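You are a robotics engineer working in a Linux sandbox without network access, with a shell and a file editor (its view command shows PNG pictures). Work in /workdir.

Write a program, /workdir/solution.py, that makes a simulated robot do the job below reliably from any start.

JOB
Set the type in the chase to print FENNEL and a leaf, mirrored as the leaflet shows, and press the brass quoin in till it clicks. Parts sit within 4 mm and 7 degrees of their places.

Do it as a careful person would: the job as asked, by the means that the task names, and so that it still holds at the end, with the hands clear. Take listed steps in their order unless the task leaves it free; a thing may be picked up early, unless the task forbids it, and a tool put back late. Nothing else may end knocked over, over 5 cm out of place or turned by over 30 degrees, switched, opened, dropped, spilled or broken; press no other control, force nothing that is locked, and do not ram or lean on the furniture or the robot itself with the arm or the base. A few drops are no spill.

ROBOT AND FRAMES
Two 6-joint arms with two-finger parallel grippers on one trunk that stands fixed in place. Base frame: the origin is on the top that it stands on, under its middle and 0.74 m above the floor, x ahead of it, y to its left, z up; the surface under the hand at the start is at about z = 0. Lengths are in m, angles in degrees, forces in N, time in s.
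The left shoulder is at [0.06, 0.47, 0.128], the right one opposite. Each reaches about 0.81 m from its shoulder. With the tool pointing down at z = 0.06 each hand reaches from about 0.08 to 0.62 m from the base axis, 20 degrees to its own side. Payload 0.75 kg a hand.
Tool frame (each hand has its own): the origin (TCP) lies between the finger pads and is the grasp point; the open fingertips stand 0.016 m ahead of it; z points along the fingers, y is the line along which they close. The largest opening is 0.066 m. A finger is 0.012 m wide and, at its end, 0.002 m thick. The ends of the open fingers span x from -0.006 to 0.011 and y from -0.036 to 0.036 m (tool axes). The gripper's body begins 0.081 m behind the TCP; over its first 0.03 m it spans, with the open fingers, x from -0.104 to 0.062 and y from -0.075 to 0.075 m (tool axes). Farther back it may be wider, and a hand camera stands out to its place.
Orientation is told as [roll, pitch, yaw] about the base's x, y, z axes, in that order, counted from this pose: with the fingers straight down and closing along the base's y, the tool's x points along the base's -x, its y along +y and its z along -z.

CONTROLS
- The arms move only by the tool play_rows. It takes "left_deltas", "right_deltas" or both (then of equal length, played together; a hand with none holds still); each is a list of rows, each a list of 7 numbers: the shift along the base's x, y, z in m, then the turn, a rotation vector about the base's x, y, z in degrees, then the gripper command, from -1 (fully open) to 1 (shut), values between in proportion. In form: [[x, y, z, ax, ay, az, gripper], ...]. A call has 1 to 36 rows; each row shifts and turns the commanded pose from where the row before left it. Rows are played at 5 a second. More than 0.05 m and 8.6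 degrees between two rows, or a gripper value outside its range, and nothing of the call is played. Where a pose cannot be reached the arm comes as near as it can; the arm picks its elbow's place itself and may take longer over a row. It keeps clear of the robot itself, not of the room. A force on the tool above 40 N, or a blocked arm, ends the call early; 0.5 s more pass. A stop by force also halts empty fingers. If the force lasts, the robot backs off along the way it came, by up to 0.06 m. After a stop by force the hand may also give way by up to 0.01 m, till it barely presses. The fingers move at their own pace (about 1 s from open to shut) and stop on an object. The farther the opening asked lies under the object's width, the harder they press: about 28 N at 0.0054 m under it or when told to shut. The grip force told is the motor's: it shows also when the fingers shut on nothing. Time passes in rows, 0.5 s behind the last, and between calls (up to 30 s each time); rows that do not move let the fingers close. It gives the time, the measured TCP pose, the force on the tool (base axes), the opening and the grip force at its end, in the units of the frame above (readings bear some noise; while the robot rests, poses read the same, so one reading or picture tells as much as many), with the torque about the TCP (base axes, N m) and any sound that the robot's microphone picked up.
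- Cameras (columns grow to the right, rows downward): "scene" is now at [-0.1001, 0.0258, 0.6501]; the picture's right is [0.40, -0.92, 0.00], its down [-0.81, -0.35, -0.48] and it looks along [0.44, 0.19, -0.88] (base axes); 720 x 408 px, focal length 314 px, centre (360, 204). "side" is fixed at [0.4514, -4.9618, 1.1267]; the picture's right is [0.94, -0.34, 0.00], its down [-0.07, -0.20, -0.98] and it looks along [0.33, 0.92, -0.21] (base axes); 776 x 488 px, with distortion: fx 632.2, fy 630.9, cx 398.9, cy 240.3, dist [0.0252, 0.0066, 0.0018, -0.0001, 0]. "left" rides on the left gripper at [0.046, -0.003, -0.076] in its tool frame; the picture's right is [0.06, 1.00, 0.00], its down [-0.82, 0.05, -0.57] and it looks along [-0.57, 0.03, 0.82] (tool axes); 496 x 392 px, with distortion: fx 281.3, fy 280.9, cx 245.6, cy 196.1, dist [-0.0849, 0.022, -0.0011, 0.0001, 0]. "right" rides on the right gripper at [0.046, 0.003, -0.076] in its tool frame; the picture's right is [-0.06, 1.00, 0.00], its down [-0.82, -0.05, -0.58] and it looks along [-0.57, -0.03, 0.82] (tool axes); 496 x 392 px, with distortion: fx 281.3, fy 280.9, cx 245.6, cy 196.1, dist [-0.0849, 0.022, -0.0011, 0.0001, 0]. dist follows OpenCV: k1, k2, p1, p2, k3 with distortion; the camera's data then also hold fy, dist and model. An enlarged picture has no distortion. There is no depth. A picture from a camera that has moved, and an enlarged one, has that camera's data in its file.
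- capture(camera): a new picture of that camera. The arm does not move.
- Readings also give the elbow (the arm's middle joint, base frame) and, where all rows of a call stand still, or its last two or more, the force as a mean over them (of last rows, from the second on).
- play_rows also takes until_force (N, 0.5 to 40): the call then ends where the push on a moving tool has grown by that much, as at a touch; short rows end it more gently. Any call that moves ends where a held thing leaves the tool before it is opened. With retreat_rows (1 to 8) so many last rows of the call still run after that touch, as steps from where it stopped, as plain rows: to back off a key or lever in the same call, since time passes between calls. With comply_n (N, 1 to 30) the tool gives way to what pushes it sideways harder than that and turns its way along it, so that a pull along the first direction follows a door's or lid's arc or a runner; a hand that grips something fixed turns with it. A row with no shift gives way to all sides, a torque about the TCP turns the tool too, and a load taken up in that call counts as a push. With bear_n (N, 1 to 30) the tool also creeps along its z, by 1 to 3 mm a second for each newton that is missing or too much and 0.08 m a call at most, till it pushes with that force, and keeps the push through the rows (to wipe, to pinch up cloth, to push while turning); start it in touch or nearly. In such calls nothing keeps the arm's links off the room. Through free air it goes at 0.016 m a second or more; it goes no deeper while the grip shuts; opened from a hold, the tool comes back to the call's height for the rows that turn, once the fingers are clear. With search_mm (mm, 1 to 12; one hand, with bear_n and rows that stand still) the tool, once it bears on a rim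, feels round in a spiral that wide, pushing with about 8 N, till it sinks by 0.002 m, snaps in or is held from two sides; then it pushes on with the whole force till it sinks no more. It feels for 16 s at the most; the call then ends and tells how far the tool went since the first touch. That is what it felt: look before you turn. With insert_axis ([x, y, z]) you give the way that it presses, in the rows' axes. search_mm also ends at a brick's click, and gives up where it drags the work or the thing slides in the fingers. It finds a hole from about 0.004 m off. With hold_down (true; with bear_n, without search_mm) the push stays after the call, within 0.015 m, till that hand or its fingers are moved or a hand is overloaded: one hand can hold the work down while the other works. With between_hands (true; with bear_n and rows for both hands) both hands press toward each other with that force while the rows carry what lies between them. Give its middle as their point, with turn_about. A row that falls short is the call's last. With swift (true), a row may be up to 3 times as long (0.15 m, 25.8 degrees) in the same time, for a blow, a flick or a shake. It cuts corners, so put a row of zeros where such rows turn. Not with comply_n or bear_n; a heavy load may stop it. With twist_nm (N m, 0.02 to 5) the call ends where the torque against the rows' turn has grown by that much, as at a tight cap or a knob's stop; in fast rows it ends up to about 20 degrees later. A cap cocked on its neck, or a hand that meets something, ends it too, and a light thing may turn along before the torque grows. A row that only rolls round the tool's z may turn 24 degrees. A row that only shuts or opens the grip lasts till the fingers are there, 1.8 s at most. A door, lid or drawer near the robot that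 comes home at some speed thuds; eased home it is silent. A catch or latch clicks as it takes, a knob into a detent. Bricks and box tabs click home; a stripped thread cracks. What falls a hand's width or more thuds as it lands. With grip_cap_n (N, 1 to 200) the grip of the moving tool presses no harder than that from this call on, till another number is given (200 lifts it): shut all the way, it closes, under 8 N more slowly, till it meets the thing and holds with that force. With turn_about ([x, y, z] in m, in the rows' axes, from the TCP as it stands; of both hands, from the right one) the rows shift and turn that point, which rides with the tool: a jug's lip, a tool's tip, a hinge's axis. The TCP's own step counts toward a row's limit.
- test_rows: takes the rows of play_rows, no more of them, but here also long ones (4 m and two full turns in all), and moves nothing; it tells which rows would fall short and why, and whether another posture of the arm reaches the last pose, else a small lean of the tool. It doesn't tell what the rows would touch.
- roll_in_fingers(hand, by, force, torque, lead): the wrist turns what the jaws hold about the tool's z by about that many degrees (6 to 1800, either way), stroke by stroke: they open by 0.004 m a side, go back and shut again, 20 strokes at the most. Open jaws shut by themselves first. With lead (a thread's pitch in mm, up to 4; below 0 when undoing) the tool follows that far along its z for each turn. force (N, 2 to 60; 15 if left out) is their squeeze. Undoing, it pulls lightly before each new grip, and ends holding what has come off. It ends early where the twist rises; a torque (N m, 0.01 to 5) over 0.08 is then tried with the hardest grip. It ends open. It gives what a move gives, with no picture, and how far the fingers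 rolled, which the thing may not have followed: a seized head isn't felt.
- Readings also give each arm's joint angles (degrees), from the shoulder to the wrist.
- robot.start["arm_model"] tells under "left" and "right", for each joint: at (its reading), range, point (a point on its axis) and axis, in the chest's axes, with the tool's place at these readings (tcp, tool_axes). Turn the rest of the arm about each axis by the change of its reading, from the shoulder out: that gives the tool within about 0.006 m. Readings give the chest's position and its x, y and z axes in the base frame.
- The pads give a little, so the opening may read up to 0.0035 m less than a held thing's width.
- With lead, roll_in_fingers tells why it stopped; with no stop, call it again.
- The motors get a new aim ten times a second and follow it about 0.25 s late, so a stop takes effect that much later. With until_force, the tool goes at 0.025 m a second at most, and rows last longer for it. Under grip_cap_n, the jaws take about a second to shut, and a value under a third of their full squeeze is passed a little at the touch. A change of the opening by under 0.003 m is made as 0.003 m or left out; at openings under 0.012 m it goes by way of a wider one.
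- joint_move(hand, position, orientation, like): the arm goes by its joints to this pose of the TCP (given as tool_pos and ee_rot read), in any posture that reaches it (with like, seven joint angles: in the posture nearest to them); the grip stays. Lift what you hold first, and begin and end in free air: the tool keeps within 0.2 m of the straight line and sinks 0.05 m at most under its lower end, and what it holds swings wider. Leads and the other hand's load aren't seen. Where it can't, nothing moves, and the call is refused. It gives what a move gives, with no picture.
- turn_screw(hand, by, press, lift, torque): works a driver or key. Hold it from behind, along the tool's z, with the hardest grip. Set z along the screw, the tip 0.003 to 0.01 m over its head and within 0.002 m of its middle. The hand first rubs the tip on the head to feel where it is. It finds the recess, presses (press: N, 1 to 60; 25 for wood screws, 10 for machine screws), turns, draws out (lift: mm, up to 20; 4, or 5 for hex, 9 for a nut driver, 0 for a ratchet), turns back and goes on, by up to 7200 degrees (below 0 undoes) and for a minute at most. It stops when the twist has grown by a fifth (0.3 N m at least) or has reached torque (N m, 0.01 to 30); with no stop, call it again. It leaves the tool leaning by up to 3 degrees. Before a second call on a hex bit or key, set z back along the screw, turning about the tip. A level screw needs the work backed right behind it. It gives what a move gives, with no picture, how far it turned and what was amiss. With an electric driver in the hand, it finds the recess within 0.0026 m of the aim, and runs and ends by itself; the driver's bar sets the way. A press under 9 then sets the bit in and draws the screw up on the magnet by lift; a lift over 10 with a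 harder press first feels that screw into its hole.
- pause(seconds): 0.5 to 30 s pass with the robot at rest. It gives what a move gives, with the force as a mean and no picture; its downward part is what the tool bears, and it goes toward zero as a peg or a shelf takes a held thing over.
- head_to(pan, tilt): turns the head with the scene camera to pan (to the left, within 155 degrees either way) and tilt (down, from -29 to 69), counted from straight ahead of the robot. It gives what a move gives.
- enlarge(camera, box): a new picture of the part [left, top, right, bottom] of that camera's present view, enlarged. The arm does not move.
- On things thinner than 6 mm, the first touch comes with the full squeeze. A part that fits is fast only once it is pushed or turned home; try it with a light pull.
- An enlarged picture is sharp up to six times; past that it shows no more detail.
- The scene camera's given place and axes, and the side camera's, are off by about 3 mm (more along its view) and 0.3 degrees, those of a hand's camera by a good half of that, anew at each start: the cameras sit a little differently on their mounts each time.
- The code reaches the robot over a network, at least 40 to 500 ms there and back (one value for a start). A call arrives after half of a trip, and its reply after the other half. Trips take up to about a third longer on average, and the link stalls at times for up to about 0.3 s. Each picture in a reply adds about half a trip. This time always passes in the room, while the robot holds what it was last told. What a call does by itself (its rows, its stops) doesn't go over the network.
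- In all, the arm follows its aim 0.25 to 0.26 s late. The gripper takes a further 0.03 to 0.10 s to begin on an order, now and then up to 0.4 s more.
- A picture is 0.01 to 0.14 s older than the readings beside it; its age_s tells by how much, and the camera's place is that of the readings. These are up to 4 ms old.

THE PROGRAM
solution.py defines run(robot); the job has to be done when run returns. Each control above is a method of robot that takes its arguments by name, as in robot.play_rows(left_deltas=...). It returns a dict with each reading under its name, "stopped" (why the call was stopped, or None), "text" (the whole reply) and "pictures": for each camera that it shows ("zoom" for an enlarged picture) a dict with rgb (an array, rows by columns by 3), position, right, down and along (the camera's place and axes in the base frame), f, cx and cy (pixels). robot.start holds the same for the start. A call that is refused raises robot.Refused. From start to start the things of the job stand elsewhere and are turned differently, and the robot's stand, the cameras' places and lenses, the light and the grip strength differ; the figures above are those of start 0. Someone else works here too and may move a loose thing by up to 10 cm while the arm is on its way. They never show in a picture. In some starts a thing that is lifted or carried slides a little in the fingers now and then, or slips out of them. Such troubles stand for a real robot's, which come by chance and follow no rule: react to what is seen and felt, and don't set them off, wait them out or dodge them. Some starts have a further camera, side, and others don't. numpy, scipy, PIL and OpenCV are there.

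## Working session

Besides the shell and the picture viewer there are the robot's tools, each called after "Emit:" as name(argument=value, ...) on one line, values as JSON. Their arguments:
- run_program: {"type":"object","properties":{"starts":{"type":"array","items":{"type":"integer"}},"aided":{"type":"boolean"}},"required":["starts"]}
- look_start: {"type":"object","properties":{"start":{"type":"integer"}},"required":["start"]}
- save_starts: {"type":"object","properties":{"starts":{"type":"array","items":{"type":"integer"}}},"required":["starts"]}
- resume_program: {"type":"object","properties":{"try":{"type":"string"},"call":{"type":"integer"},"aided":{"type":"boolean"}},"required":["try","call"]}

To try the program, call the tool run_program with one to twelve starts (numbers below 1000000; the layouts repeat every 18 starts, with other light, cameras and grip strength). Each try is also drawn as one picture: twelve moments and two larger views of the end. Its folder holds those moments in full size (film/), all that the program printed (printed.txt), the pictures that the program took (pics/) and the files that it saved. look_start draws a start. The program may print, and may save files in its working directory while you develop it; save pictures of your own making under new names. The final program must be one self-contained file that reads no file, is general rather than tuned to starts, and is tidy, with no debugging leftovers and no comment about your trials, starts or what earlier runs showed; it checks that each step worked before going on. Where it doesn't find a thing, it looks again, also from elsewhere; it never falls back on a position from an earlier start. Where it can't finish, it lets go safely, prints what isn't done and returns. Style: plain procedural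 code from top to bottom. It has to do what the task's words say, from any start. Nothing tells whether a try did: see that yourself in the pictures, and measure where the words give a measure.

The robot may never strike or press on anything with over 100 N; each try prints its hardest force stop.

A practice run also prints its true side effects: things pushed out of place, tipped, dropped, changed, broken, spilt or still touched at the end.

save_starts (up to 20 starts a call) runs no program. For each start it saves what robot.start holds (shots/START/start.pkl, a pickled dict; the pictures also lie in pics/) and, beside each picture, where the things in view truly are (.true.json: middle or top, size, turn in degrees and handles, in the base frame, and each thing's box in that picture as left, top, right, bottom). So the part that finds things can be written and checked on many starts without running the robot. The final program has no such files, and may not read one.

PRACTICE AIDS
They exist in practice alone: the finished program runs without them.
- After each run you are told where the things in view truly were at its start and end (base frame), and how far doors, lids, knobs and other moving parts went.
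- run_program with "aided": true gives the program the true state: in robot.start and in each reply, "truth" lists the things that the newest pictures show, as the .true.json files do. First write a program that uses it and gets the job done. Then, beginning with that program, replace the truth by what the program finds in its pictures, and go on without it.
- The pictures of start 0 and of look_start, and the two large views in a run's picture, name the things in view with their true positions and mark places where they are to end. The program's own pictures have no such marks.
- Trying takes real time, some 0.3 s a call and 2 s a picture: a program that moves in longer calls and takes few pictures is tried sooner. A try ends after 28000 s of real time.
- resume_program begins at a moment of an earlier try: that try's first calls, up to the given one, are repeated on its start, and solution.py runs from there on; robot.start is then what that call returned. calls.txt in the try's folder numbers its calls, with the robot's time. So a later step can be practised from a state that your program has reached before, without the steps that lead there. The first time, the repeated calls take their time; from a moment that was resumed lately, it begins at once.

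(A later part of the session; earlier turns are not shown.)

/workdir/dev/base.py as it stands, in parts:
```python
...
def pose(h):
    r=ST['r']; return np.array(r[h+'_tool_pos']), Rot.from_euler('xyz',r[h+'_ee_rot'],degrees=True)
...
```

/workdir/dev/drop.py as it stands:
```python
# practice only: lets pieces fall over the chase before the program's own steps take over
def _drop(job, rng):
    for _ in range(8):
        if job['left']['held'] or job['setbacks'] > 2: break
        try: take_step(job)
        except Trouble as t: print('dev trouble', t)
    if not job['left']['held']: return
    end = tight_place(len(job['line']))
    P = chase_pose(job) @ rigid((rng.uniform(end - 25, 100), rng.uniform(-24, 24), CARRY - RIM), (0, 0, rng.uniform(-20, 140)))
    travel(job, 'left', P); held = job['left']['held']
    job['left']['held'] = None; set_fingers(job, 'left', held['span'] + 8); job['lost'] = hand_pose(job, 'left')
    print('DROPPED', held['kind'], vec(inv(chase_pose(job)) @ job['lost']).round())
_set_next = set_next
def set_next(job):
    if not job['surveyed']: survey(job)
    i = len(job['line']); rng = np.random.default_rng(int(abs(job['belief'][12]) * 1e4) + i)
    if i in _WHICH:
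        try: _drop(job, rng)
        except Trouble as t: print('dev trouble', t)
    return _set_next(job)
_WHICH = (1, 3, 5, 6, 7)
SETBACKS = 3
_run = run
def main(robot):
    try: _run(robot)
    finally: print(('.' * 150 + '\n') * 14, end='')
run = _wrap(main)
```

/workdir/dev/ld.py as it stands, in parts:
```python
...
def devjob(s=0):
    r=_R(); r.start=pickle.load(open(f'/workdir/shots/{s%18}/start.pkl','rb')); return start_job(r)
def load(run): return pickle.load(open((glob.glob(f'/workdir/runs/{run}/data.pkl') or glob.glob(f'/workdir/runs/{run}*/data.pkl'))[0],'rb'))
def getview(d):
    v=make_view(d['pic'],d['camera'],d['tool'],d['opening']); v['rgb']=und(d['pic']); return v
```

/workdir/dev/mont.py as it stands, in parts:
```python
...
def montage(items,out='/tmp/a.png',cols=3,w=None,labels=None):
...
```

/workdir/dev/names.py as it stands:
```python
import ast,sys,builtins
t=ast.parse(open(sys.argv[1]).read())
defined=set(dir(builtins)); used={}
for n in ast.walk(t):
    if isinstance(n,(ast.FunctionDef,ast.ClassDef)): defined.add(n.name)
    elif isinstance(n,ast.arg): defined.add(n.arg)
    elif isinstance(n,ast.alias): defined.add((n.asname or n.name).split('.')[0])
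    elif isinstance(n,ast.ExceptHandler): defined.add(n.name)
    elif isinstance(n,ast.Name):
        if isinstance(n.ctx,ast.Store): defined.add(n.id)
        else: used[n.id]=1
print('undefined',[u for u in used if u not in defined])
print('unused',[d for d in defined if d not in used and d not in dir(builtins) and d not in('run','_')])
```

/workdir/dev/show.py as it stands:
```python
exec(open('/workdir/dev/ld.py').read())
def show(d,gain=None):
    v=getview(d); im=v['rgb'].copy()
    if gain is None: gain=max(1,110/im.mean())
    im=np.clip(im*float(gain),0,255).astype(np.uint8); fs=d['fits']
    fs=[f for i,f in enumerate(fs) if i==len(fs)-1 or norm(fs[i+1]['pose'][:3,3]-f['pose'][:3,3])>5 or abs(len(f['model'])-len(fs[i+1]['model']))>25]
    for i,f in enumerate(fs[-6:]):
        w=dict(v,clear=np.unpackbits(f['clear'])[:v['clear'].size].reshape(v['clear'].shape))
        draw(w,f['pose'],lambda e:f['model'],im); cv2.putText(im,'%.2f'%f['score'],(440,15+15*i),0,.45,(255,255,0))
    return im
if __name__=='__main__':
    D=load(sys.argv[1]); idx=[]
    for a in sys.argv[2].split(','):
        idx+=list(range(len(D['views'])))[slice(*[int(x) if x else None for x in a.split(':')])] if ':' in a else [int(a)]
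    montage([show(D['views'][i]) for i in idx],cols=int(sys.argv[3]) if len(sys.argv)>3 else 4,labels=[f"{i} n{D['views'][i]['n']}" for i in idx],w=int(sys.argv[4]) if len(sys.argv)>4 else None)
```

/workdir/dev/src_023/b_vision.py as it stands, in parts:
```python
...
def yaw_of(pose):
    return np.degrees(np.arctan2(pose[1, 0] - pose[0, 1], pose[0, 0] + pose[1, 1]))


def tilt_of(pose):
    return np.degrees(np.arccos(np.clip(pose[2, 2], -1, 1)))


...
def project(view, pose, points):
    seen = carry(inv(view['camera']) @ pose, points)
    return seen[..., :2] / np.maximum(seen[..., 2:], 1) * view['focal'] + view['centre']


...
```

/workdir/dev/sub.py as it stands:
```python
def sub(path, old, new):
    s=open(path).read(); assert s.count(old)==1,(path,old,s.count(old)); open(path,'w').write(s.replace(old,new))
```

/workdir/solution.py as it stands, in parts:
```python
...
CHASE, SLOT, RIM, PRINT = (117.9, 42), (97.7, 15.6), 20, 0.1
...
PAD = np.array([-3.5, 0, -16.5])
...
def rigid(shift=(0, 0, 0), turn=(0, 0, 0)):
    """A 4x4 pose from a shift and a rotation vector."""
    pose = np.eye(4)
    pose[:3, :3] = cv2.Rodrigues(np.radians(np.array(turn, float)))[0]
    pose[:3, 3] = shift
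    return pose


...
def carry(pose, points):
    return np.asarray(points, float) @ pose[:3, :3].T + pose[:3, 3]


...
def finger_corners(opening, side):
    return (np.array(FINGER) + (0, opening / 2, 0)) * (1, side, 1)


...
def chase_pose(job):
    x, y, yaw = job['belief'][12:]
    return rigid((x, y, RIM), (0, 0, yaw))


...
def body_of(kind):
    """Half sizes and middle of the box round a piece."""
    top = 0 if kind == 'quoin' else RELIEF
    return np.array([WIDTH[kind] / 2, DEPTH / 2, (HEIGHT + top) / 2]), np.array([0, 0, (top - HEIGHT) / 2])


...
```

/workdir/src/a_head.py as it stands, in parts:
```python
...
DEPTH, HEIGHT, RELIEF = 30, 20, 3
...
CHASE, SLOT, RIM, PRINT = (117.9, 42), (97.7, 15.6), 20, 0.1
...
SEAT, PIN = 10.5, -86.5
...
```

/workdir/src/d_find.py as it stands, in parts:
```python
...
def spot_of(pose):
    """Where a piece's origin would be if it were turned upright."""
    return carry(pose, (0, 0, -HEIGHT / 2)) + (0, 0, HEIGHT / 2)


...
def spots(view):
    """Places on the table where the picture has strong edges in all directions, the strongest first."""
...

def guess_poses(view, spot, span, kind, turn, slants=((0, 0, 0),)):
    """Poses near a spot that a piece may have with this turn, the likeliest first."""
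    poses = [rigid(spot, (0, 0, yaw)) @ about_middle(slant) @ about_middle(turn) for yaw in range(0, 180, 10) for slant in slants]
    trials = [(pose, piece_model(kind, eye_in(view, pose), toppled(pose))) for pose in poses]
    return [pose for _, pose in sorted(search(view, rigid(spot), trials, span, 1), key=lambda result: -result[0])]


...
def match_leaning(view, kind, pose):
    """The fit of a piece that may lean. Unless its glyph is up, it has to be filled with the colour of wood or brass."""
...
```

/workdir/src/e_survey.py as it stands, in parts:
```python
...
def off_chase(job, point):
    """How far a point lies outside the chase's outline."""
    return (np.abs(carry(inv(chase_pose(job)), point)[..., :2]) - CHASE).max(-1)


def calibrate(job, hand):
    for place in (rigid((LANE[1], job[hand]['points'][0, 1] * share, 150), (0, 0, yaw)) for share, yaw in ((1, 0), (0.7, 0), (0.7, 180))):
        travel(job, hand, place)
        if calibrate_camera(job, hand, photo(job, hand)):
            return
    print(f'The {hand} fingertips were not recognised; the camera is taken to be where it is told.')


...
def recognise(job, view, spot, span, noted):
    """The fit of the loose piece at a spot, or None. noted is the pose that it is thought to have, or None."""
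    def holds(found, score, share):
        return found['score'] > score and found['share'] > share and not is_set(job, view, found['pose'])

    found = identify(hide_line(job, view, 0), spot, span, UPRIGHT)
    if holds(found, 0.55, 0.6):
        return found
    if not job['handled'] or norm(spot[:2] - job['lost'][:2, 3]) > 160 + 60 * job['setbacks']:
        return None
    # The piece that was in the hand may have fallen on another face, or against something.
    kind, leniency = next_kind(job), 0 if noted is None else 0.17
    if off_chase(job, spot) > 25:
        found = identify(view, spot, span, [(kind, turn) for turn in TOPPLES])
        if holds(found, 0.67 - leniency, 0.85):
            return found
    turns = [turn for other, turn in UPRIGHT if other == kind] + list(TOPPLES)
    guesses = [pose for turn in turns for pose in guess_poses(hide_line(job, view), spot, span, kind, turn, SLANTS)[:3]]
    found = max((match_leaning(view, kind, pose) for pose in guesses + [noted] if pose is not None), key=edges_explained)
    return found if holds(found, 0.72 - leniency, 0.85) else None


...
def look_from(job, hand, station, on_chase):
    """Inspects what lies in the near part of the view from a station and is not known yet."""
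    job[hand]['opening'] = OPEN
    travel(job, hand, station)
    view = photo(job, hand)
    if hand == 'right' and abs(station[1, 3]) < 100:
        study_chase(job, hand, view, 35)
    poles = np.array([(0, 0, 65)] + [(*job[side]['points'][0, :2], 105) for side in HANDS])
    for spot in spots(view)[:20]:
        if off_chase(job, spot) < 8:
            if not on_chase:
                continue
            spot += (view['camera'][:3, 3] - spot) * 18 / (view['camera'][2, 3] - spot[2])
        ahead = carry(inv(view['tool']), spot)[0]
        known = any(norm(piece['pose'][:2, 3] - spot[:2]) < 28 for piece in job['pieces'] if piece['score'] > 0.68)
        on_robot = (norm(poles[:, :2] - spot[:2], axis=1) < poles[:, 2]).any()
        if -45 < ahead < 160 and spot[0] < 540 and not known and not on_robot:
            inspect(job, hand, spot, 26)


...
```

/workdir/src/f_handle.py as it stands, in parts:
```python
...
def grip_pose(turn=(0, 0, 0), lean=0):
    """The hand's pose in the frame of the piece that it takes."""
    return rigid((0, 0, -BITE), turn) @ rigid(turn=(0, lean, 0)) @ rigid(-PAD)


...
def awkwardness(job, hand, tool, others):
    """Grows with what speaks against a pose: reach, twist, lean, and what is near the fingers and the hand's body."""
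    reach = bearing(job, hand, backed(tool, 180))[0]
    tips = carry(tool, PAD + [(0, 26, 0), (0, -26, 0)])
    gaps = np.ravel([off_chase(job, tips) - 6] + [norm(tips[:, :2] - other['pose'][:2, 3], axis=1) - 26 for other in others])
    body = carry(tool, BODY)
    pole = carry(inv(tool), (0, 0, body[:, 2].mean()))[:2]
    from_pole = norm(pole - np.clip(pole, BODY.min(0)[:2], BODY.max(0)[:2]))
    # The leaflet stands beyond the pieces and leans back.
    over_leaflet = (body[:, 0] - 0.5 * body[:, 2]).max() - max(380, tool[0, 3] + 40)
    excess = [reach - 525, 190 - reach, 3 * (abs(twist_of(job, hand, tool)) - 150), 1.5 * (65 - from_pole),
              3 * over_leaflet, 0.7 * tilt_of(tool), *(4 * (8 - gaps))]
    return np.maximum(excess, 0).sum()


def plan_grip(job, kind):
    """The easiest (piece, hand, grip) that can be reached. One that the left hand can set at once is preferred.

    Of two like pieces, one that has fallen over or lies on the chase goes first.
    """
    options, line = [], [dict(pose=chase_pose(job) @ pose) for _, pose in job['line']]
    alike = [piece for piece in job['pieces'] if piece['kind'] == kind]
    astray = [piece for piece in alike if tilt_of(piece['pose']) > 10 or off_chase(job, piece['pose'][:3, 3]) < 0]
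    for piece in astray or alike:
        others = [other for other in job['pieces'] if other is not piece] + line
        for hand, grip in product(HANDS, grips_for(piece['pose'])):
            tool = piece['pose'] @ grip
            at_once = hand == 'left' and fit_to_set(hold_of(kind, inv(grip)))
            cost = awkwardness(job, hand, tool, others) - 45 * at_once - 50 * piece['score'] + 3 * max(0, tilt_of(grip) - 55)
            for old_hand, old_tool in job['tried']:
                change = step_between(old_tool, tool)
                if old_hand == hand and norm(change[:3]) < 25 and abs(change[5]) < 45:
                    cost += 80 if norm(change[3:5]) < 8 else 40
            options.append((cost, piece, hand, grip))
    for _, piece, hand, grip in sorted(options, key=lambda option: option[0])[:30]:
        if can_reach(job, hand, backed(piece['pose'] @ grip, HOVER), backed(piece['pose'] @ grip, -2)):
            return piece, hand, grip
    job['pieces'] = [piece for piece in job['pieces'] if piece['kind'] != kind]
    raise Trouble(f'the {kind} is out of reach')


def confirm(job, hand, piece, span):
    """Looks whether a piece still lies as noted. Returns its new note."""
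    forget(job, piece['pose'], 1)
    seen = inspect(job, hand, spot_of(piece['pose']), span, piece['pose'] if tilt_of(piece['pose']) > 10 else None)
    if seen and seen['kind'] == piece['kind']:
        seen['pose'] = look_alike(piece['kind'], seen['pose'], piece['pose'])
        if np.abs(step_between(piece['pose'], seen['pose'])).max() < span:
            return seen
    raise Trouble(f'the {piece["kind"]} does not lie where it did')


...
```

View /tmp/a.png

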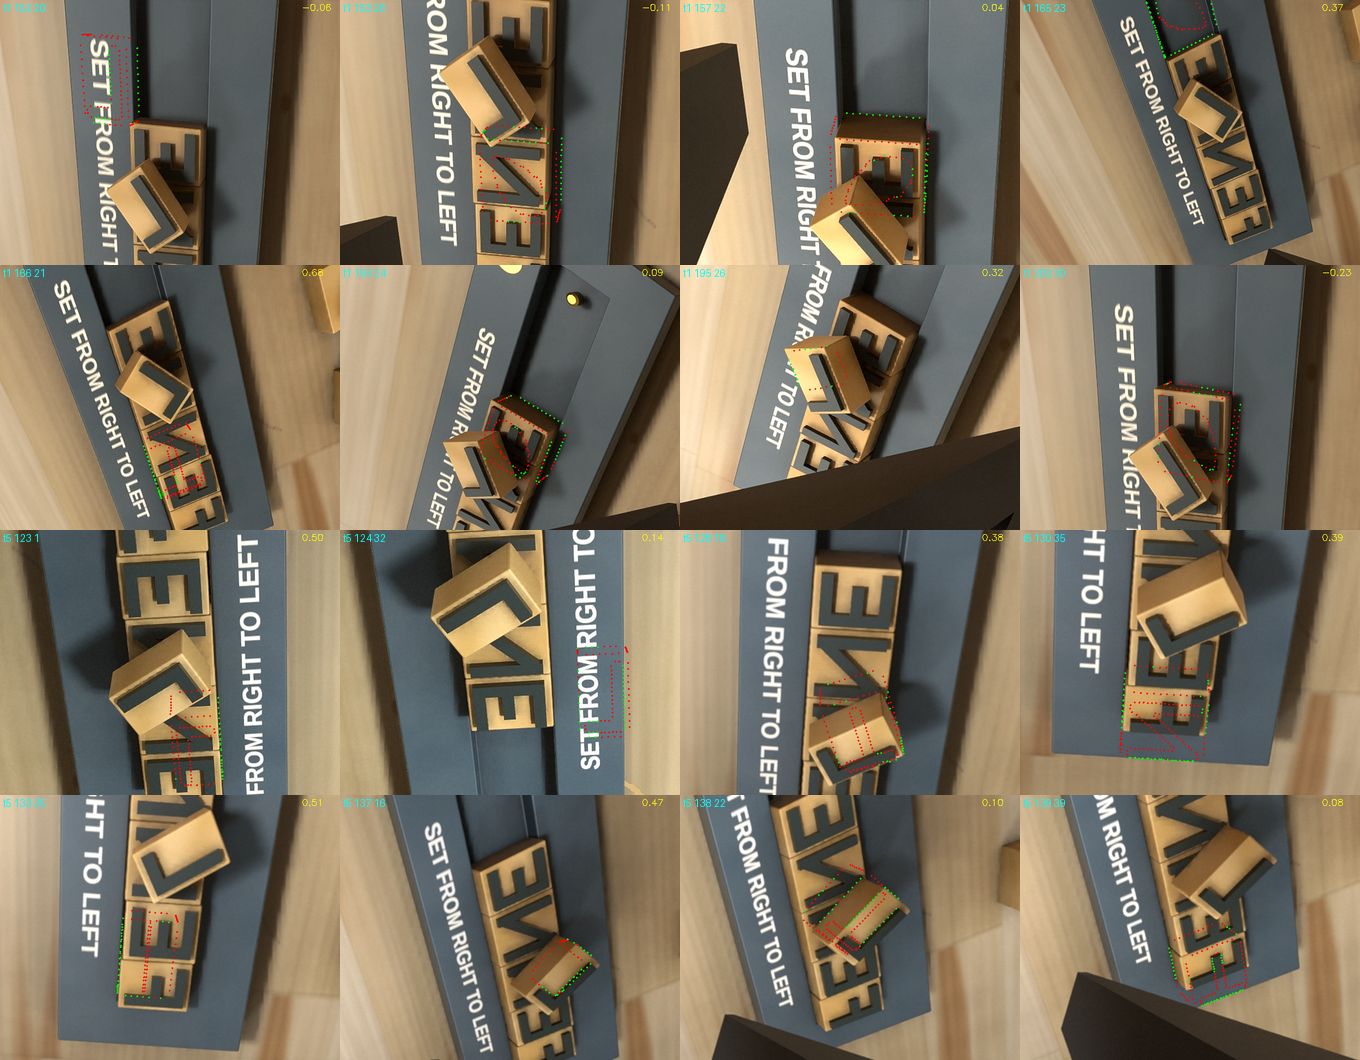

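```bash
cd /workdir && grep -n 'ident H\|DROPPED\|!! ' runs/025_start14/printed.txt | cut -c1-110; cat > /tmp/e.py <<'EOF'
exec(open('dev/sub.py').read())
sub('src/e_survey.py', """    found = max((match_leaning(view, kind, pose) for pose in guesses + [noted] if pose is not None), key=edges_explained)
""", """    if off_chase(job, spot) < 0:
        on_line = raised(view, spot, RIM + SEAT + RELIEF + HEIGHT)
        guesses += [pose for turn in turns for pose in guess_poses(view, on_line, span, kind, turn)[:5]]
    found = max((match_leaning(view, kind, pose) for pose in guesses + [noted] if pose is not None), key=edges_explained)
""")
sub('src/e_survey.py', "    # The piece that was in the hand may have fallen on another face, or against something.\n", "    # The piece that was in the hand may have fallen on another face, against something, or onto the line.\n")
sub('src/e_survey.py', """            spot += (view['camera'][:3, 3] - spot) * 18 / (view['camera'][2, 3] - spot[2])
""", """            spot = raised(view, spot, HEIGHT + 18)
""")
sub('src/d_find.py', '''def guess_poses(''', '''def raised(view, spot, height):
    """The point at this height that is seen where the spot is."""
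    eye = view['camera'][:3, 3]
    return spot + (eye - spot) * (height - spot[2]) / (eye[2] - spot[2])


def guess_poses(''')
sub('src/e_survey.py', '''def calibrate(job, hand):''', '''def astray(job, pose):
    """Whether a loose piece does anything but stand upright on the table."""
    return tilt_of(pose) > 10 or off_chase(job, pose[:3, 3]) < 0


def calibrate(job, hand):''')
sub('src/f_handle.py', """    astray = [piece for piece in alike if tilt_of(piece['pose']) > 10 or off_chase(job, piece['pose'][:3, 3]) < 0]
    for piece in astray or alike:
""", """    for piece in [piece for piece in alike if astray(job, piece['pose'])] or alike:
""")
sub('src/f_handle.py', "piece['pose'] if tilt_of(piece['pose']) > 10 else None", "piece['pose'] if astray(job, piece['pose']) else None")
EOF
python3 /tmp/e.py; cat > dev/lean2.py <<'EOF'
exec(open('/workdir/dev/ld.py').read())
from multiprocessing import Pool
cv2.setNumThreads(1)
run=sys.argv[1]; D=load(run); job=devjob(0); nline=int(sys.argv[2]); N=int(sys.argv[3])
def one(i):
    d=D['views'][i]; v=getview(d); f=d['ident']; t=time.time()
    job.update(belief=d['belief'],line=f['line'],sighted=f['sighted'],lost=f['lost'],handled=f['handled'])
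    return i,recognise(job,v,f['spot'],f['span'],f['noted']),time.time()-t
idx=[i for i,d in enumerate(D['views']) if 'ident' in d and len(d['ident']['line'])==nline and d['ident']['handled'] and (job.update(belief=d['belief']) or off_chase(job,d['ident']['spot'])<8)][:N]
with Pool(2) as p: R=p.map(one,idx)
print(run,len(R),idx[0],idx[-1])
for i,f,t in R:
    if f: print(i,f['kind'],'%.2f %.2f n%d'%(f['score'],f['share'],f['seen']),spot_of(f['pose']).round(),f['pose'][:3,2].round(2),'yaw %.0f'%yaw_of(f['pose']),'%.1fs'%t)
EOF
export OMP_NUM_THREADS=1 OPENBLAS_NUM_THREADS=1; python3 dev/lean2.py 025_start1 5 40; python3 dev/lean2.py 025_start5 5 40;  python3 dev/lean2.py 025_start14 6 30
```

```text
1:   v7 ident H 0.84 1.00 [374.   35.9  18.6] yaw -89 off 6 n1
28:DROPPED E [ 69.  -4.  69.  -1.   1. 129.]
69:DROPPED N [ 90.  17.  60.   3.   4. 128.]
77:   !! 208 stopped in row 2 (left hand): the force on the tool passed its limit at 41 N (the readings are fr
132:DROPPED L [38.  6. 72.  2.  0. 40.]
169:DROPPED leaf [-37.  -8.  58.   2.   0. 140.]
235:DROPPED quoin [-38.  15.  74.   2.   1.  76.]
239:   v206 ident H 0.90 1.00 [394.9  41.7  21.5] yaw -128 off 9 n1
287:   !! 743 None snap
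025_start1 40 152 219
152 L 0.94 1.00 n113 [212. 139.  55.] [ 0.01 -0.01  1.  ] yaw 34 3.3s
153 L 0.92 1.00 n113 [212. 139.  53.] [ 0.01 -0.01  1.  ] yaw 34 3.3s
165 L 0.82 1.00 n113 [212. 141.  54.] [ 0.01 -0.01  1.  ] yaw 34 3.3s
166 L 0.82 1.00 n113 [213. 141.  54.] [ 0.   -0.01  1.  ] yaw 34 3.3s
195 L 0.83 1.00 n113 [210. 138.  54.] [-0.01 -0.    1.  ] yaw 34 3.5s
203 L 0.93 1.00 n113 [211. 140.  55.] [ 0.01 -0.01  1.  ] yaw 34 3.4s
204 L 0.89 1.00 n113 [211. 140.  54.] [ 0.   -0.01  1.  ] yaw 34 3.5s
025_start5 40 122 182
123 L 0.96 1.00 n113 [287.  58.  56.] [-0.   -0.01  1.  ] yaw -59 3.4s
124 L 0.96 1.00 n113 [287.  57.  56.] [-0.   -0.01  1.  ] yaw -59 3.4s
128 L 0.90 1.00 n113 [288.  61.  54.] [-0.01 -0.01  1.  ] yaw -59 3.4s
130 L 0.91 1.00 n113 [288.  63.  53.] [-0.01 -0.01  1.  ] yaw -59 3.5s
137 L 0.75 1.00 n65 [287.  63.  61.] [ 0.01 -0.01 -1.  ] yaw 10 3.4s
139 L 0.73 1.00 n65 [288.  63.  60.] [ 0.02 -0.01 -1.  ] yaw -12 3.4s
142 L 0.78 1.00 n113 [286.  61.  57.] [-0.01 -0.01  1.  ] yaw -59 3.4s
147 L 0.96 0.89 n101 [288.  56.  57.] [ 0.02 -0.    1.  ] yaw -59 3.4s
151 L 0.83 0.98 n111 [287.  61.  52.] [-0.02 -0.03  1.  ] yaw -59 3.3s
157 L 0.86 1.00 n113 [286.  59.  58.] [0.01 0.02 1.  ] yaw -59 3.4s
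025_start14 15 140 165
148 leaf 0.82 1.00 n79 [278. 175.  43.] [-0.01 -1.    0.01] yaw -20 4.5s
152 leaf 0.85 1.00 n72 [278. 173.  41.] [-0.02 -1.   -0.02] yaw -22 4.9s
153 leaf 0.86 1.00 n72 [277. 174.  41.] [-0.02 -1.   -0.02] yaw -22 4.6s
```

```bash
cd /workdir && cat > /tmp/e.py <<'EOF'
exec(open('dev/sub.py').read())
sub('src/f_handle.py', """    tips = carry(tool, PAD + [(0, 26, 0), (0, -26, 0)])
    gaps = np.ravel([off_chase(job, tips) - 6] + [norm(tips[:, :2] - other['pose'][:2, 3], axis=1) - 26 for other in others])
""", """    tips = carry(tool, np.vstack([finger_corners(47, side) for side in (1, -1)]))
    boxes = [(chase_pose(job), (*CHASE, RIM), (0, 0, -RIM))] + [(other['pose'], *body_of(other['kind'])) for other in others]
    gaps = np.array([(np.abs(carry(inv(pose), tips) - centre) - half).max(1).min() for pose, half, centre in boxes])
""")
sub('src/f_handle.py', "*(4 * (8 - gaps))]", "*(4 * (14 - gaps)), *(12 * (2 - gaps))]")
sub('src/f_handle.py', "[dict(pose=chase_pose(job) @ pose) for _, pose in job['line']]", "[dict(kind=other, pose=chase_pose(job) @ pose) for other, pose in job['line']]")
sub('src/f_handle.py', """    for piece in [piece for piece in alike if astray(job, piece['pose'])] or alike:
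""", """    for piece in [piece for piece in alike if astray(job, piece['pose'])] or alike:
""")
sub('dev/drop.py', "_WHICH = (1, 3, 5, 6, 7)", "_WHICH = (2, 4, 5, 7)")
sub('dev/drop.py', "rng.uniform(-24, 24)", "rng.uniform(-16, 12)")
EOF
python3 /tmp/e.py; sed -n 25,42p src/f_handle.py; cat > /tmp/t.py <<'EOF'
exec(open('/workdir/dev/ld.py').read())
job=devjob(0); job['belief'][12:]=275,100,-90
job['pieces']=[dict(kind='H',pose=rigid((370,30,20),(0,0,-90))),dict(kind='N',pose=rigid((370,90,20),(0,0,-60)))]
for y in (0,45,90):
    for p in ((200,100),(370,-25),(370,-10),(275,100)):
        t=time.time(); print(y,p,'%.0f'%awkwardness(job,'left',rigid((*p,20 if p[0]!=275 else 30.5),(0,0,-y))@grip_pose(),job['pieces']),'%.4f'%(time.time()-t))
EOF
python3 /tmp/t.py; sh dev/mk.sh dev/drop.py && python3 dev/names.py solution.py
```

```text
    return held['pose'][2, 3] - PAD[2]


def fit_to_set(held):
    return tilt_of(held['pose']) < 9 and abs(yaw_of(held['pose'])) < 20 and bite_of(held) > 3.5 and held['attempts'] < 2


def awkwardness(job, hand, tool, others):
    """Grows with what speaks against a pose: reach, twist, lean, and what is near the fingers and the hand's body."""
    reach = bearing(job, hand, backed(tool, 180))[0]
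    tips = carry(tool, np.vstack([finger_corners(47, side) for side in (1, -1)]))
    boxes = [(chase_pose(job), (*CHASE, RIM), (0, 0, -RIM))] + [(other['pose'], *body_of(other['kind'])) for other in others]
    gaps = np.array([(np.abs(carry(inv(pose), tips) - centre) - half).max(1).min() for pose, half, centre in boxes])
    body = carry(tool, BODY)
    pole = carry(inv(tool), (0, 0, body[:, 2].mean()))[:2]
    from_pole = norm(pole - np.clip(pole, BODY.min(0)[:2], BODY.max(0)[:2]))
    # The leaflet stands beyond the pieces and leans back.
    over_leaflet = (body[:, 0] - 0.5 * body[:, 2]).max() - max(380, tool[0, 3] + 40)
0 (200, 100) 0 0.0004
0 (370, -25) 121 0.0003
0 (370, -10) 178 0.0002
0 (275, 100) 76 0.0002
45 (200, 100) 25 0.0002
45 (370, -25) 173 0.0002
45 (370, -10) 192 0.0002
45 (275, 100) 76 0.0002
90 (200, 100) 35 0.0002
90 (370, -25) 62 0.0002
90 (370, -10) 49 0.0002
90 (275, 100) 76 0.0002
undefined []
unused ['__getattr__', '_truth', None, 't0', '__init__']
```

Emit:
run_program(starts=[2,5,8,13])

```text
start 2: the program ran to its end; ended at 2454 s after 982 calls; force stops 0; side effects: none; picture: runs/026_start2/film.png
truly, at the start (base frame, m): leaf ornament block middle [0.2, 0.437, 0.012], turned 141.0 degrees; letter l block middle [0.084, 0.06, 0.012], turned 63.0 degrees; letter e block middle [0.34, 0.015, 0.012], turned -107.0 degrees; letter n block middle [0.083, 0.287, 0.012], turned -96.0 degrees; letter n block middle [0.33, 0.248, 0.012], turned -154.0 degrees; letter e block middle [0.348, -0.098, 0.012], turned -53.0 degrees; letter f block middle [0.09, 0.121, 0.012], turned -154.0 degrees; brass quoin middle [0.111, -0.175, 0.01], turned 142.0 degrees; yard calathea middle [0.573, -0.505, 0.095], turned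 -111.0 degrees; leaflet middle [0.504, 0.235, 0.133], turned -84.0 degrees; yard fern middle [0.58, 0.7, 0.1], turned -178.0 degrees; letter t block middle [0.27, 0.17, 0.012], turned -90.0 degrees
truly, at the end (base frame, m): leaf ornament block middle [0.2, 0.437, 0.012], turned 141.0 degrees; letter l block middle [0.063, 0.045, 0.009], turned -54.0 degrees; letter e block middle [0.175, 0.033, 0.023], turned -90.0 degrees; letter n block middle [0.175, 0.058, 0.023], turned -90.0 degrees; letter n block middle [0.175, 0.087, 0.023], turned -90.0 degrees; letter e block middle [0.175, 0.112, 0.023], turned -90.0 degrees; letter f block middle [0.175, 0.012, 0.023], turned -90.0 degrees; brass quoin middle [0.111, -0.175, 0.01], turned 142.0 degrees; yard calathea middle [0.573, -0.505, 0.095], turned -111.0 degrees; leaflet middle [0.504, 0.235, 0.133], turned -84.0 degrees; letter t block middle [0.27, 0.17, 0.012], turned -90.0 degrees; yard fern middle [0.58, 0.7, 0.1], turned -178.0 degrees; type chase middle [0.175, 0.1, 0.011], turned -90.0 degrees
ch.
   v470 no L 0.54 1.00 [182.1  40.   46. ] yaw -92 off 8 n41
   v472 ident L 0.83 1.00 [71.4 49.5 23.4] top [-0.5  0.9 -0. ] long [-0.9 -0.5  0. ] off 28 n2
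  [974] look_again L 
  [982] plan_grip ['L'] TROUBLE the L is out of reach
  [982] pick ['L'] TROUBLE the L is out of reach
Trouble: the L is out of reach.
Not set: L, leaf, quoin.
......................................................................................................................................................
......................................................................................................................................................
......................................................................................................................................................
......................................................................................................................................................
......................................................................................................................................................
......................................................................................................................................................
......................................................................................................................................................
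......................................................................................................................................................
......................................................................................................................................................
......................................................................................................................................................
......................................................................................................................................................
......................................................................................................................................................
......................................................................................................................................................
......................................................................................................................................................
calls 982 views 474 cpu 928 clock [2451.6]

start 5: the program ran to its end; ended at 920 s after 542 calls; force stops 1, the hardest at 46 N; side effects: none; picture: runs/026_start5/film.png
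truly, at the start (base frame, m): leaf ornament block middle [0.429, 0.054, 0.012], turned -126.0 degrees; letter l block middle [0.093, 0.032, 0.012], turned -1.0 degrees; letter e block middle [0.245, -0.188, 0.012], turned -85.0 degrees; letter n block middle [0.125, 0.288, 0.012], turned 101.0 degrees; letter n block middle [0.475, 0.351, 0.012], turned -81.0 degrees; letter e block middle [0.146, -0.215, 0.012], turned 145.0 degrees; letter f block middle [0.187, 0.147, 0.012], turned 103.0 degrees; brass quoin middle [0.32, -0.123, 0.01], turned -67.0 degrees; letter h block middle [0.37, 0.03, 0.012], turned -90.0 degrees; type chase middle [0.275, 0.1, 0.011], turned -90.0 degrees; letter t block middle [0.37, 0.17, 0.012], turned -90.0 degrees; leaflet middle [0.632, 0.109, 0.133], turned -91.0 degrees
truly, at the end (base frame, m): leaf ornament block middle [0.275, 0.156, 0.023], turned -90.0 degrees; letter l block middle [0.275, 0.131, 0.023], turned -90.0 degrees; letter e block middle [0.274, 0.033, 0.023], turned -90.0 degrees; letter n block middle [0.275, 0.086, 0.023], turned 90.0 degrees; letter n block middle [0.275, 0.058, 0.023], turned -90.0 degrees; letter e block middle [0.275, 0.111, 0.023], turned -90.0 degrees; letter f block middle [0.274, 0.012, 0.023], turned -90.0 degrees; brass quoin middle [0.275, 0.186, 0.021], turned -91.0 degrees; letter t block middle [0.37, 0.17, 0.012], turned -90.0 degrees; type chase middle [0.275, 0.1, 0.011], turned -90.0 degrees; yard calathea middle [0.673, -0.505, 0.095], turned -111.0 degrees
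None snap
  [540] press 15 [(array([-6.2, -1.8, 16.8,  0.2,  3.2, -0.9]), [2.7, -2.6, 15.3]), (array([-6.6, -1.6, 15.7,  0.2,  2.8, -0.8]), [-0.2, 0.2, 17.7])]
  [541] sight_chase 0.84 [-0.5 -1.3  1.  -0.3  0.2 -0.2]
  [541] check_seat quoin v149 0.72 [-87.5  -0.2  13.4   0.6   2.8  -1.1] want -86.5
The line is set and the quoin has clicked.
......................................................................................................................................................
......................................................................................................................................................
......................................................................................................................................................
......................................................................................................................................................
......................................................................................................................................................
......................................................................................................................................................
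......................................................................................................................................................
......................................................................................................................................................
......................................................................................................................................................
......................................................................................................................................................
......................................................................................................................................................
......................................................................................................................................................
......................................................................................................................................................
......................................................................................................................................................
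calls 542 views 150 cpu 135 clock [920.1]

start 8: the program ran to its end; ended at 1136 s after 550 calls; force stops 0; side effects: none; picture: runs/026_start8/film.png
truly, at the start (base frame, m): leaf ornament block middle [0.124, 0.354, 0.012], turned -68.0 degrees; letter l block middle [0.092, 0.014, 0.012], turned -107.0 degrees; letter e block middle [0.312, 0.111, 0.012], turned -179.0 degrees; letter n block middle [0.377, 0.387, 0.012], turned -98.0 degrees; letter n block middle [0.403, 0.269, 0.012], turned 53.0 degrees; letter e block middle [0.099, -0.132, 0.012], turned -143.0 degrees; letter f block middle [0.134, 0.135, 0.012], turned 26.0 degrees; brass quoin middle [0.306, -0.12, 0.01], turned 72.0 degrees; yard calathea middle [0.623, -0.505, 0.095], turned -111.0 degrees; letter t block middle [0.32, 0.17, 0.012], turned -90.0 degrees; leaflet middle [0.586, 0.182, 0.133], turned -95.0 degrees
truly, at the end (base frame, m): leaf ornament block middle [0.225, 0.157, 0.023], turned -90.0 degrees; letter l block middle [0.225, 0.131, 0.023], turned -90.0 degrees; letter e block middle [0.225, 0.033, 0.023], turned -90.0 degrees; letter n block middle [0.225, 0.058, 0.023], turned 90.0 degrees; letter n block middle [0.225, 0.086, 0.023], turned 90.0 degrees; letter e block middle [0.225, 0.111, 0.023], turned -90.0 degrees; letter f block middle [0.225, 0.012, 0.023], turned -90.0 degrees; brass quoin middle [0.141, 0.105, 0.01], turned -112.0 degrees; letter t block middle [0.32, 0.17, 0.012], turned -90.0 degrees; yard calathea middle [0.623, -0.505, 0.095], turned -111.0 degrees; type chase middle [0.225, 0.1, 0.011], turned -90.0 degrees; leaflet middle [0.586, 0.182, 0.133], turned -95.0 degrees; yard fern middle [0.63, 0.7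, 0.1], turned -178.0 degrees
 0.91 1.00 [326.5 171.2  22.4] yaw -90 off 9 n1
   v188 no H 0.50 0.17 [232.9 119.5  38. ] yaw -90 off 16 n1
   v190 no quoin 0.79 0.49 [240.5 159.6  38.1] yaw -0 off 23 n1
   v194 no T 0.54 0.34 [225.4  18.   37.4] yaw 0 off 29 n1
  [549] look_again ['quoin'] TROUBLE the quoin was not found
Trouble: the quoin was not found.
Not set: quoin.
......................................................................................................................................................
......................................................................................................................................................
......................................................................................................................................................
......................................................................................................................................................
......................................................................................................................................................
......................................................................................................................................................
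......................................................................................................................................................
......................................................................................................................................................
......................................................................................................................................................
......................................................................................................................................................
......................................................................................................................................................
......................................................................................................................................................
......................................................................................................................................................
......................................................................................................................................................
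calls 550 views 254 cpu 216 clock [1135.9]

start 13: the program ran to its end; ended at 580 s after 342 calls; force stops 0; side effects: none; picture: runs/026_start13/film.png
truly, at the start (base frame, m): leaf ornament block middle [0.21, 0.238, 0.012], turned -128.0 degrees; letter l block middle [0.125, -0.084, 0.012], turned -145.0 degrees; letter e block middle [0.319, -0.078, 0.012], turned -59.0 degrees; letter n block middle [0.079, 0.293, 0.012], turned 71.0 degrees; letter n block middle [0.387, 0.268, 0.012], turned 6.0 degrees; letter e block middle [0.093, -0.034, 0.012], turned 86.0 degrees; letter f block middle [0.236, 0.322, 0.012], turned -169.0 degrees; brass quoin middle [0.155, -0.281, 0.01], turned 164.0 degrees; yard calathea middle [0.623, -0.555, 0.095], turned -111.0 degrees; letter t block middle [0.32, 0.12, 0.012], turned -90.0 degrees; leaflet middle [0.573, 0.142, 0.133], turned -81.0 degrees; yard fern middle [0.63, 0.65, 0.1], turned -178.0 degrees
truly, at the end (base frame, m): leaf ornament block middle [0.21, 0.238, 0.012], turned -128.0 degrees; letter l block middle [0.125, -0.084, 0.012], turned -145.0 degrees; letter e block middle [0.225, -0.014, 0.023], turned -90.0 degrees; letter n block middle [0.079, 0.293, 0.012], turned 71.0 degrees; letter n block middle [0.225, 0.035, 0.023], turned 89.0 degrees; letter e block middle [0.093, -0.034, 0.012], turned 86.0 degrees; letter f block middle [0.225, -0.039, 0.026], turned -90.0 degrees; brass quoin middle [0.155, -0.281, 0.01], turned 164.0 degrees; yard calathea middle [0.623, -0.555, 0.095], turned -111.0 degrees; letter t block middle [0.32, 0.12, 0.012], turned -90.0 degrees; yard fern middle [0.63, 0.65, 0.1], turned -178.0 degrees; leaflet middle [0.573,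 0.142, 0.133], turned -81.0 degrees
.2 -83.5  17.6] yaw -145 off 11 n1
   v149 no T 0.67 0.34 [226.7 -11.1  35.6] yaw 89 off 10 n1
   v176 no E 0.53 0.35 [227.5  -9.5  36.3] yaw -91 off 10 n1
   v186 ident quoin 0.76 1.00 [ 154.5 -276.9   17.3] yaw 163 off 19 n1
  [341] look_again ['N'] TROUBLE the N was not found
Trouble: the N was not found.
Not set: N, N, E, L, leaf, quoin.
......................................................................................................................................................
......................................................................................................................................................
......................................................................................................................................................
......................................................................................................................................................
......................................................................................................................................................
......................................................................................................................................................
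......................................................................................................................................................
......................................................................................................................................................
......................................................................................................................................................
......................................................................................................................................................
......................................................................................................................................................
......................................................................................................................................................
......................................................................................................................................................
......................................................................................................................................................
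calls 342 views 201 cpu 148 clock [580.4]
```

```bash
cd /workdir; echo == 8; grep -A30 'DROPPED quoin' runs/026_start8/printed.txt | grep -v '^\.\.\.' | cut -c1-150; echo == 13; grep -B22 -A22 'DROPPED' runs/026_start13/printed.txt | grep -v '^\.\.\.' | cut -c1-150; echo == 5; grep -B6 -A3 '!! .*stopped' runs/026_start5/printed.txt | cut -c1-150
```

```text
== 8
DROPPED quoin [ -2. -12.  78.  -2.   3.  41.]
  [369] plan_grip quoin right grip yaw 0 tilt 0, hand yaw 74 tilt 0 at (array([ 315., -121.,   19.]), array([0., 0., 1.]))
  [371] pick ['quoin'] TROUBLE the quoin does not lie where it did
Trouble: the quoin does not lie where it did.
   v146 ident H 0.96 1.00 [325.2  28.9  21.5] yaw -90 off 6 n1
   v187 ident T 0.91 1.00 [326.5 171.2  22.4] yaw -90 off 9 n1
   v188 no H 0.50 0.17 [232.9 119.5  38. ] yaw -90 off 16 n1
   v190 no quoin 0.79 0.49 [240.5 159.6  38.1] yaw -0 off 23 n1
   v194 no T 0.54 0.34 [225.4  18.   37.4] yaw 0 off 29 n1
  [549] look_again ['quoin'] TROUBLE the quoin was not found
Trouble: the quoin was not found.
Not set: quoin.
calls 550 views 254 cpu 216 clock [1135.9]
== 13
  [93] look_in_hand right v44 0.86 [  -5.3   -0.    -4.1   -1.    -0.8 -179.7]
  [93] pick E 
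  [96] look_in_hand right v45 0.82 [  -4.9   -0.2   -5.    -1.3    0.9 -179.6]
   v46 ident E 0.87 1.00 [129.2  65.4  19.9] yaw -44 off 1 n1
  [102] put_down right [129.  66.  20.   0.   0. -44.]
  [104] plan_grip E left grip yaw 0 tilt 0, hand yaw -44 tilt 0 at (array([129.,  66.,  20.]), array([0., 0., 1.]))
   v47 ident E 0.84 1.00 [125.2  68.8  18.7] yaw -44 off 5 n1
   v48 ident E 0.93 1.00 [125.2  68.7  20.5] yaw -44 off 0 n1
  [114] look_in_hand left v49 0.77 [-3.7  0.3 -5.8  0.3  0.3 -0. ]
  [114] pick E 
  [116] look_in_hand left v50 0.63 [-3.2  0.5 -6.7 -0.7  1.  -0.2]
  [116] sight_chase 0.81 [0.7 0.4 0.8 0.1 0.2 0. ]
  [122] push [62.8  0.7 10.9 -0.  -0.6 -0.3] F [3.3, -14.7, 10.9]
  [123] push [66.9  0.7 12.5  0.   0.7 -0.1] F [-7.9, 28.3, 0.5]
  [127] sight_chase 0.86 [ 1.   0.6  0.5 -0.1  0.3  0. ]
  [127] check_seat E v51 0.83 [66.2  0.3 11.5  0.1  0.1  0.1] want 66.7
  [128] plan_grip N left grip yaw 180 tilt 0, hand yaw -174 tilt 0 at (array([391., 267.,  20.]), array([0., 0., 1.]))
   v52 ident N 0.95 1.00 [386.6 267.4  21. ] yaw 5 off 5 n1
   v53 ident N 0.69 1.00 [387.8 267.6  21.1] yaw 6 off 2 n1
   v54 ident N 0.78 1.00 [387.3 268.1  19.8] yaw 6 off 0 n1
  [141] look_in_hand left v55 0.71 [-3.5  0.2 -4.7  0.5  0.4  0.1]
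  [141] pick N 
DROPPED N [58. -2. 58.  1.  3. 82.]
   v57 no N 0.60 1.00 [228.1 -10.8  56.6] top [-0. -0. -1.] long [ 0.  1. -0.] off 5 n33
   v58 ident N 0.77 1.00 [221.7  36.   33.7] top [-0.2 -0.2 -1. ] long [ 1.  -0.  -0.2] off 21 n33
  [148] look_again N 
  [150] plan_grip N right grip yaw -180 tilt 145, hand yaw 85 tilt 25 at (array([222.,  36.,  34.]), array([-0.2, -0.2, -1. ]))
   v60 ident N 0.89 1.00 [229.8  43.2  34.6] top [0.  0.8 0.7] long [-1.  0.  0.] off 17 n34
  [152] pick ['N'] TROUBLE the N does not lie where it did
Trouble: the N does not lie where it did.
  [153] plan_grip N right grip yaw -180 tilt 55, hand yaw 88 tilt 76 at (array([230.,  43.,  35.]), array([-0. , -0.8, -0.7]))
   v61 ident N 0.77 1.00 [244.9 311.9  53.2] top [-0.  0. -1.] long [-0. -1. -0.] off 269 n34
  [155] pick ['N'] TROUBLE the N does not lie where it did
Trouble: the N does not lie where it did.
  [157] plan_grip N left grip yaw 0 tilt 145, hand yaw -92 tilt 34 at (array([245., 312.,  53.]), array([-0.,  0., -1.]))
  [159] pick ['N'] TROUBLE the N does not lie where it did
Trouble: the N does not lie where it did.
   v74 ident T 0.94 1.00 [315.7 123.2  18. ] yaw -91 off 21 n1
   v86 ident N 0.84 1.00 [ 82.1 296.3  23. ] yaw 71 off 16 n1
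   v87 ident leaf 0.87 1.00 [211.6 239.3  20.2] yaw -128 off 14 n1
   v88 ident T 0.92 1.00 [320.7 118.5  18. ] yaw -91 off 11 n1
   v111 no quoin 0.52 1.00 [459.7 326.4  19.7] yaw 98 off 16 n1
   v119 ident H 0.83 0.96 [319.9 -21.2  16.9] yaw -91 off 7 n1
   v127 ident E 0.93 1.00 [ 94.3 -33.8  23.9] yaw 86 off 13 n1
   v129 ident L 0.90 1.00 [126.2 -83.5  17.6] yaw -145 off 11 n1
== 5
DROPPED N [89. 13. 61.  2.  3. 87.]
   v56 ident N 0.83 1.00 [342.8   7.8  25.6] top [0.5 0.8 0. ] long [-0. -0.  1.] off 23 n13
  [167] look_again N 
  [169] plan_grip N left grip yaw 90 tilt 90, hand yaw -123 tilt 1 at (array([343.,   8.,  26.]), array([0.5, 0.8, 0. ]))
   v58 ident N 0.75 1.00 [342.4   7.7  26.8] top [ 0.5  0.8 -0. ] long [0. 0. 1.] off 10 n14
   v59 ident N 0.81 1.00 [342.9   8.2  26.1] top [0.5 0.8 0. ] long [-0. -0.  1.] off 11 n14
   !! 183 stopped in row 2 (left hand): the force on the tool passed its limit at 46 N (the readings are from after the stop); the commanded pose is n
  [183] pick ['N'] TROUBLE stopped in row 2 (left hand): the force on the tool passed its limit at 46 N (the readings are from after the stop); the co
Trouble: stopped in row 2 (left hand): the force on the tool passed its limit at 46 N (the readings are from after the stop); the commanded pose is no
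  [184] plan_grip N left grip yaw 90 tilt 55, hand yaw -122 tilt 35 at (array([343.,   8.,  26.]), array([0.5, 0.8, 0. ]))
```

```bash
cd /workdir && cat > /tmp/s.py <<'EOF'
exec(open('/workdir/dev/show.py').read().split("if __name__")[0])
ims=[];lab=[]
for run,c,nl in (('026_start8',(141,105,20),7),('026_start13',(225,35,30),2)):
    D=load(run); n=m=0; first=[i for i,d in enumerate(D['views']) if 'ident' in d and len(d['ident']['line'])==nl and d['ident']['span']==26][0]
    for i,d in enumerate(D['views']):
        if i<first-1: continue
        f=d.get('ident')
        v=dict(camera=d['camera'],focal=np.array([d['pic']['f']]*2),centre=np.array([d['pic']['cx'],d['pic']['cy']]))
        u=project(v,np.eye(4),c)
        if norm(u-(248,196))<190:
            if f and n<5: ims.append(show(d)); lab.append(run[-2:]+' %d %.0f'%(i,norm(f['spot'][:2]-c[:2]))); n+=1
            elif not f and m<3:
                im=show(d); w=getview(d)
                for s in spots(w)[:20]: cv2.circle(im,tuple(project(w,np.eye(4),s).astype(int).tolist()),5,(255,0,255),1)
                ims.append(im); lab.append(run[-2:]+' %d'%i); m+=1
    del D
montage(ims,cols=4,labels=lab,w=360)
EOF
python3 /tmp/s.py
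```

```text
(no output)
```

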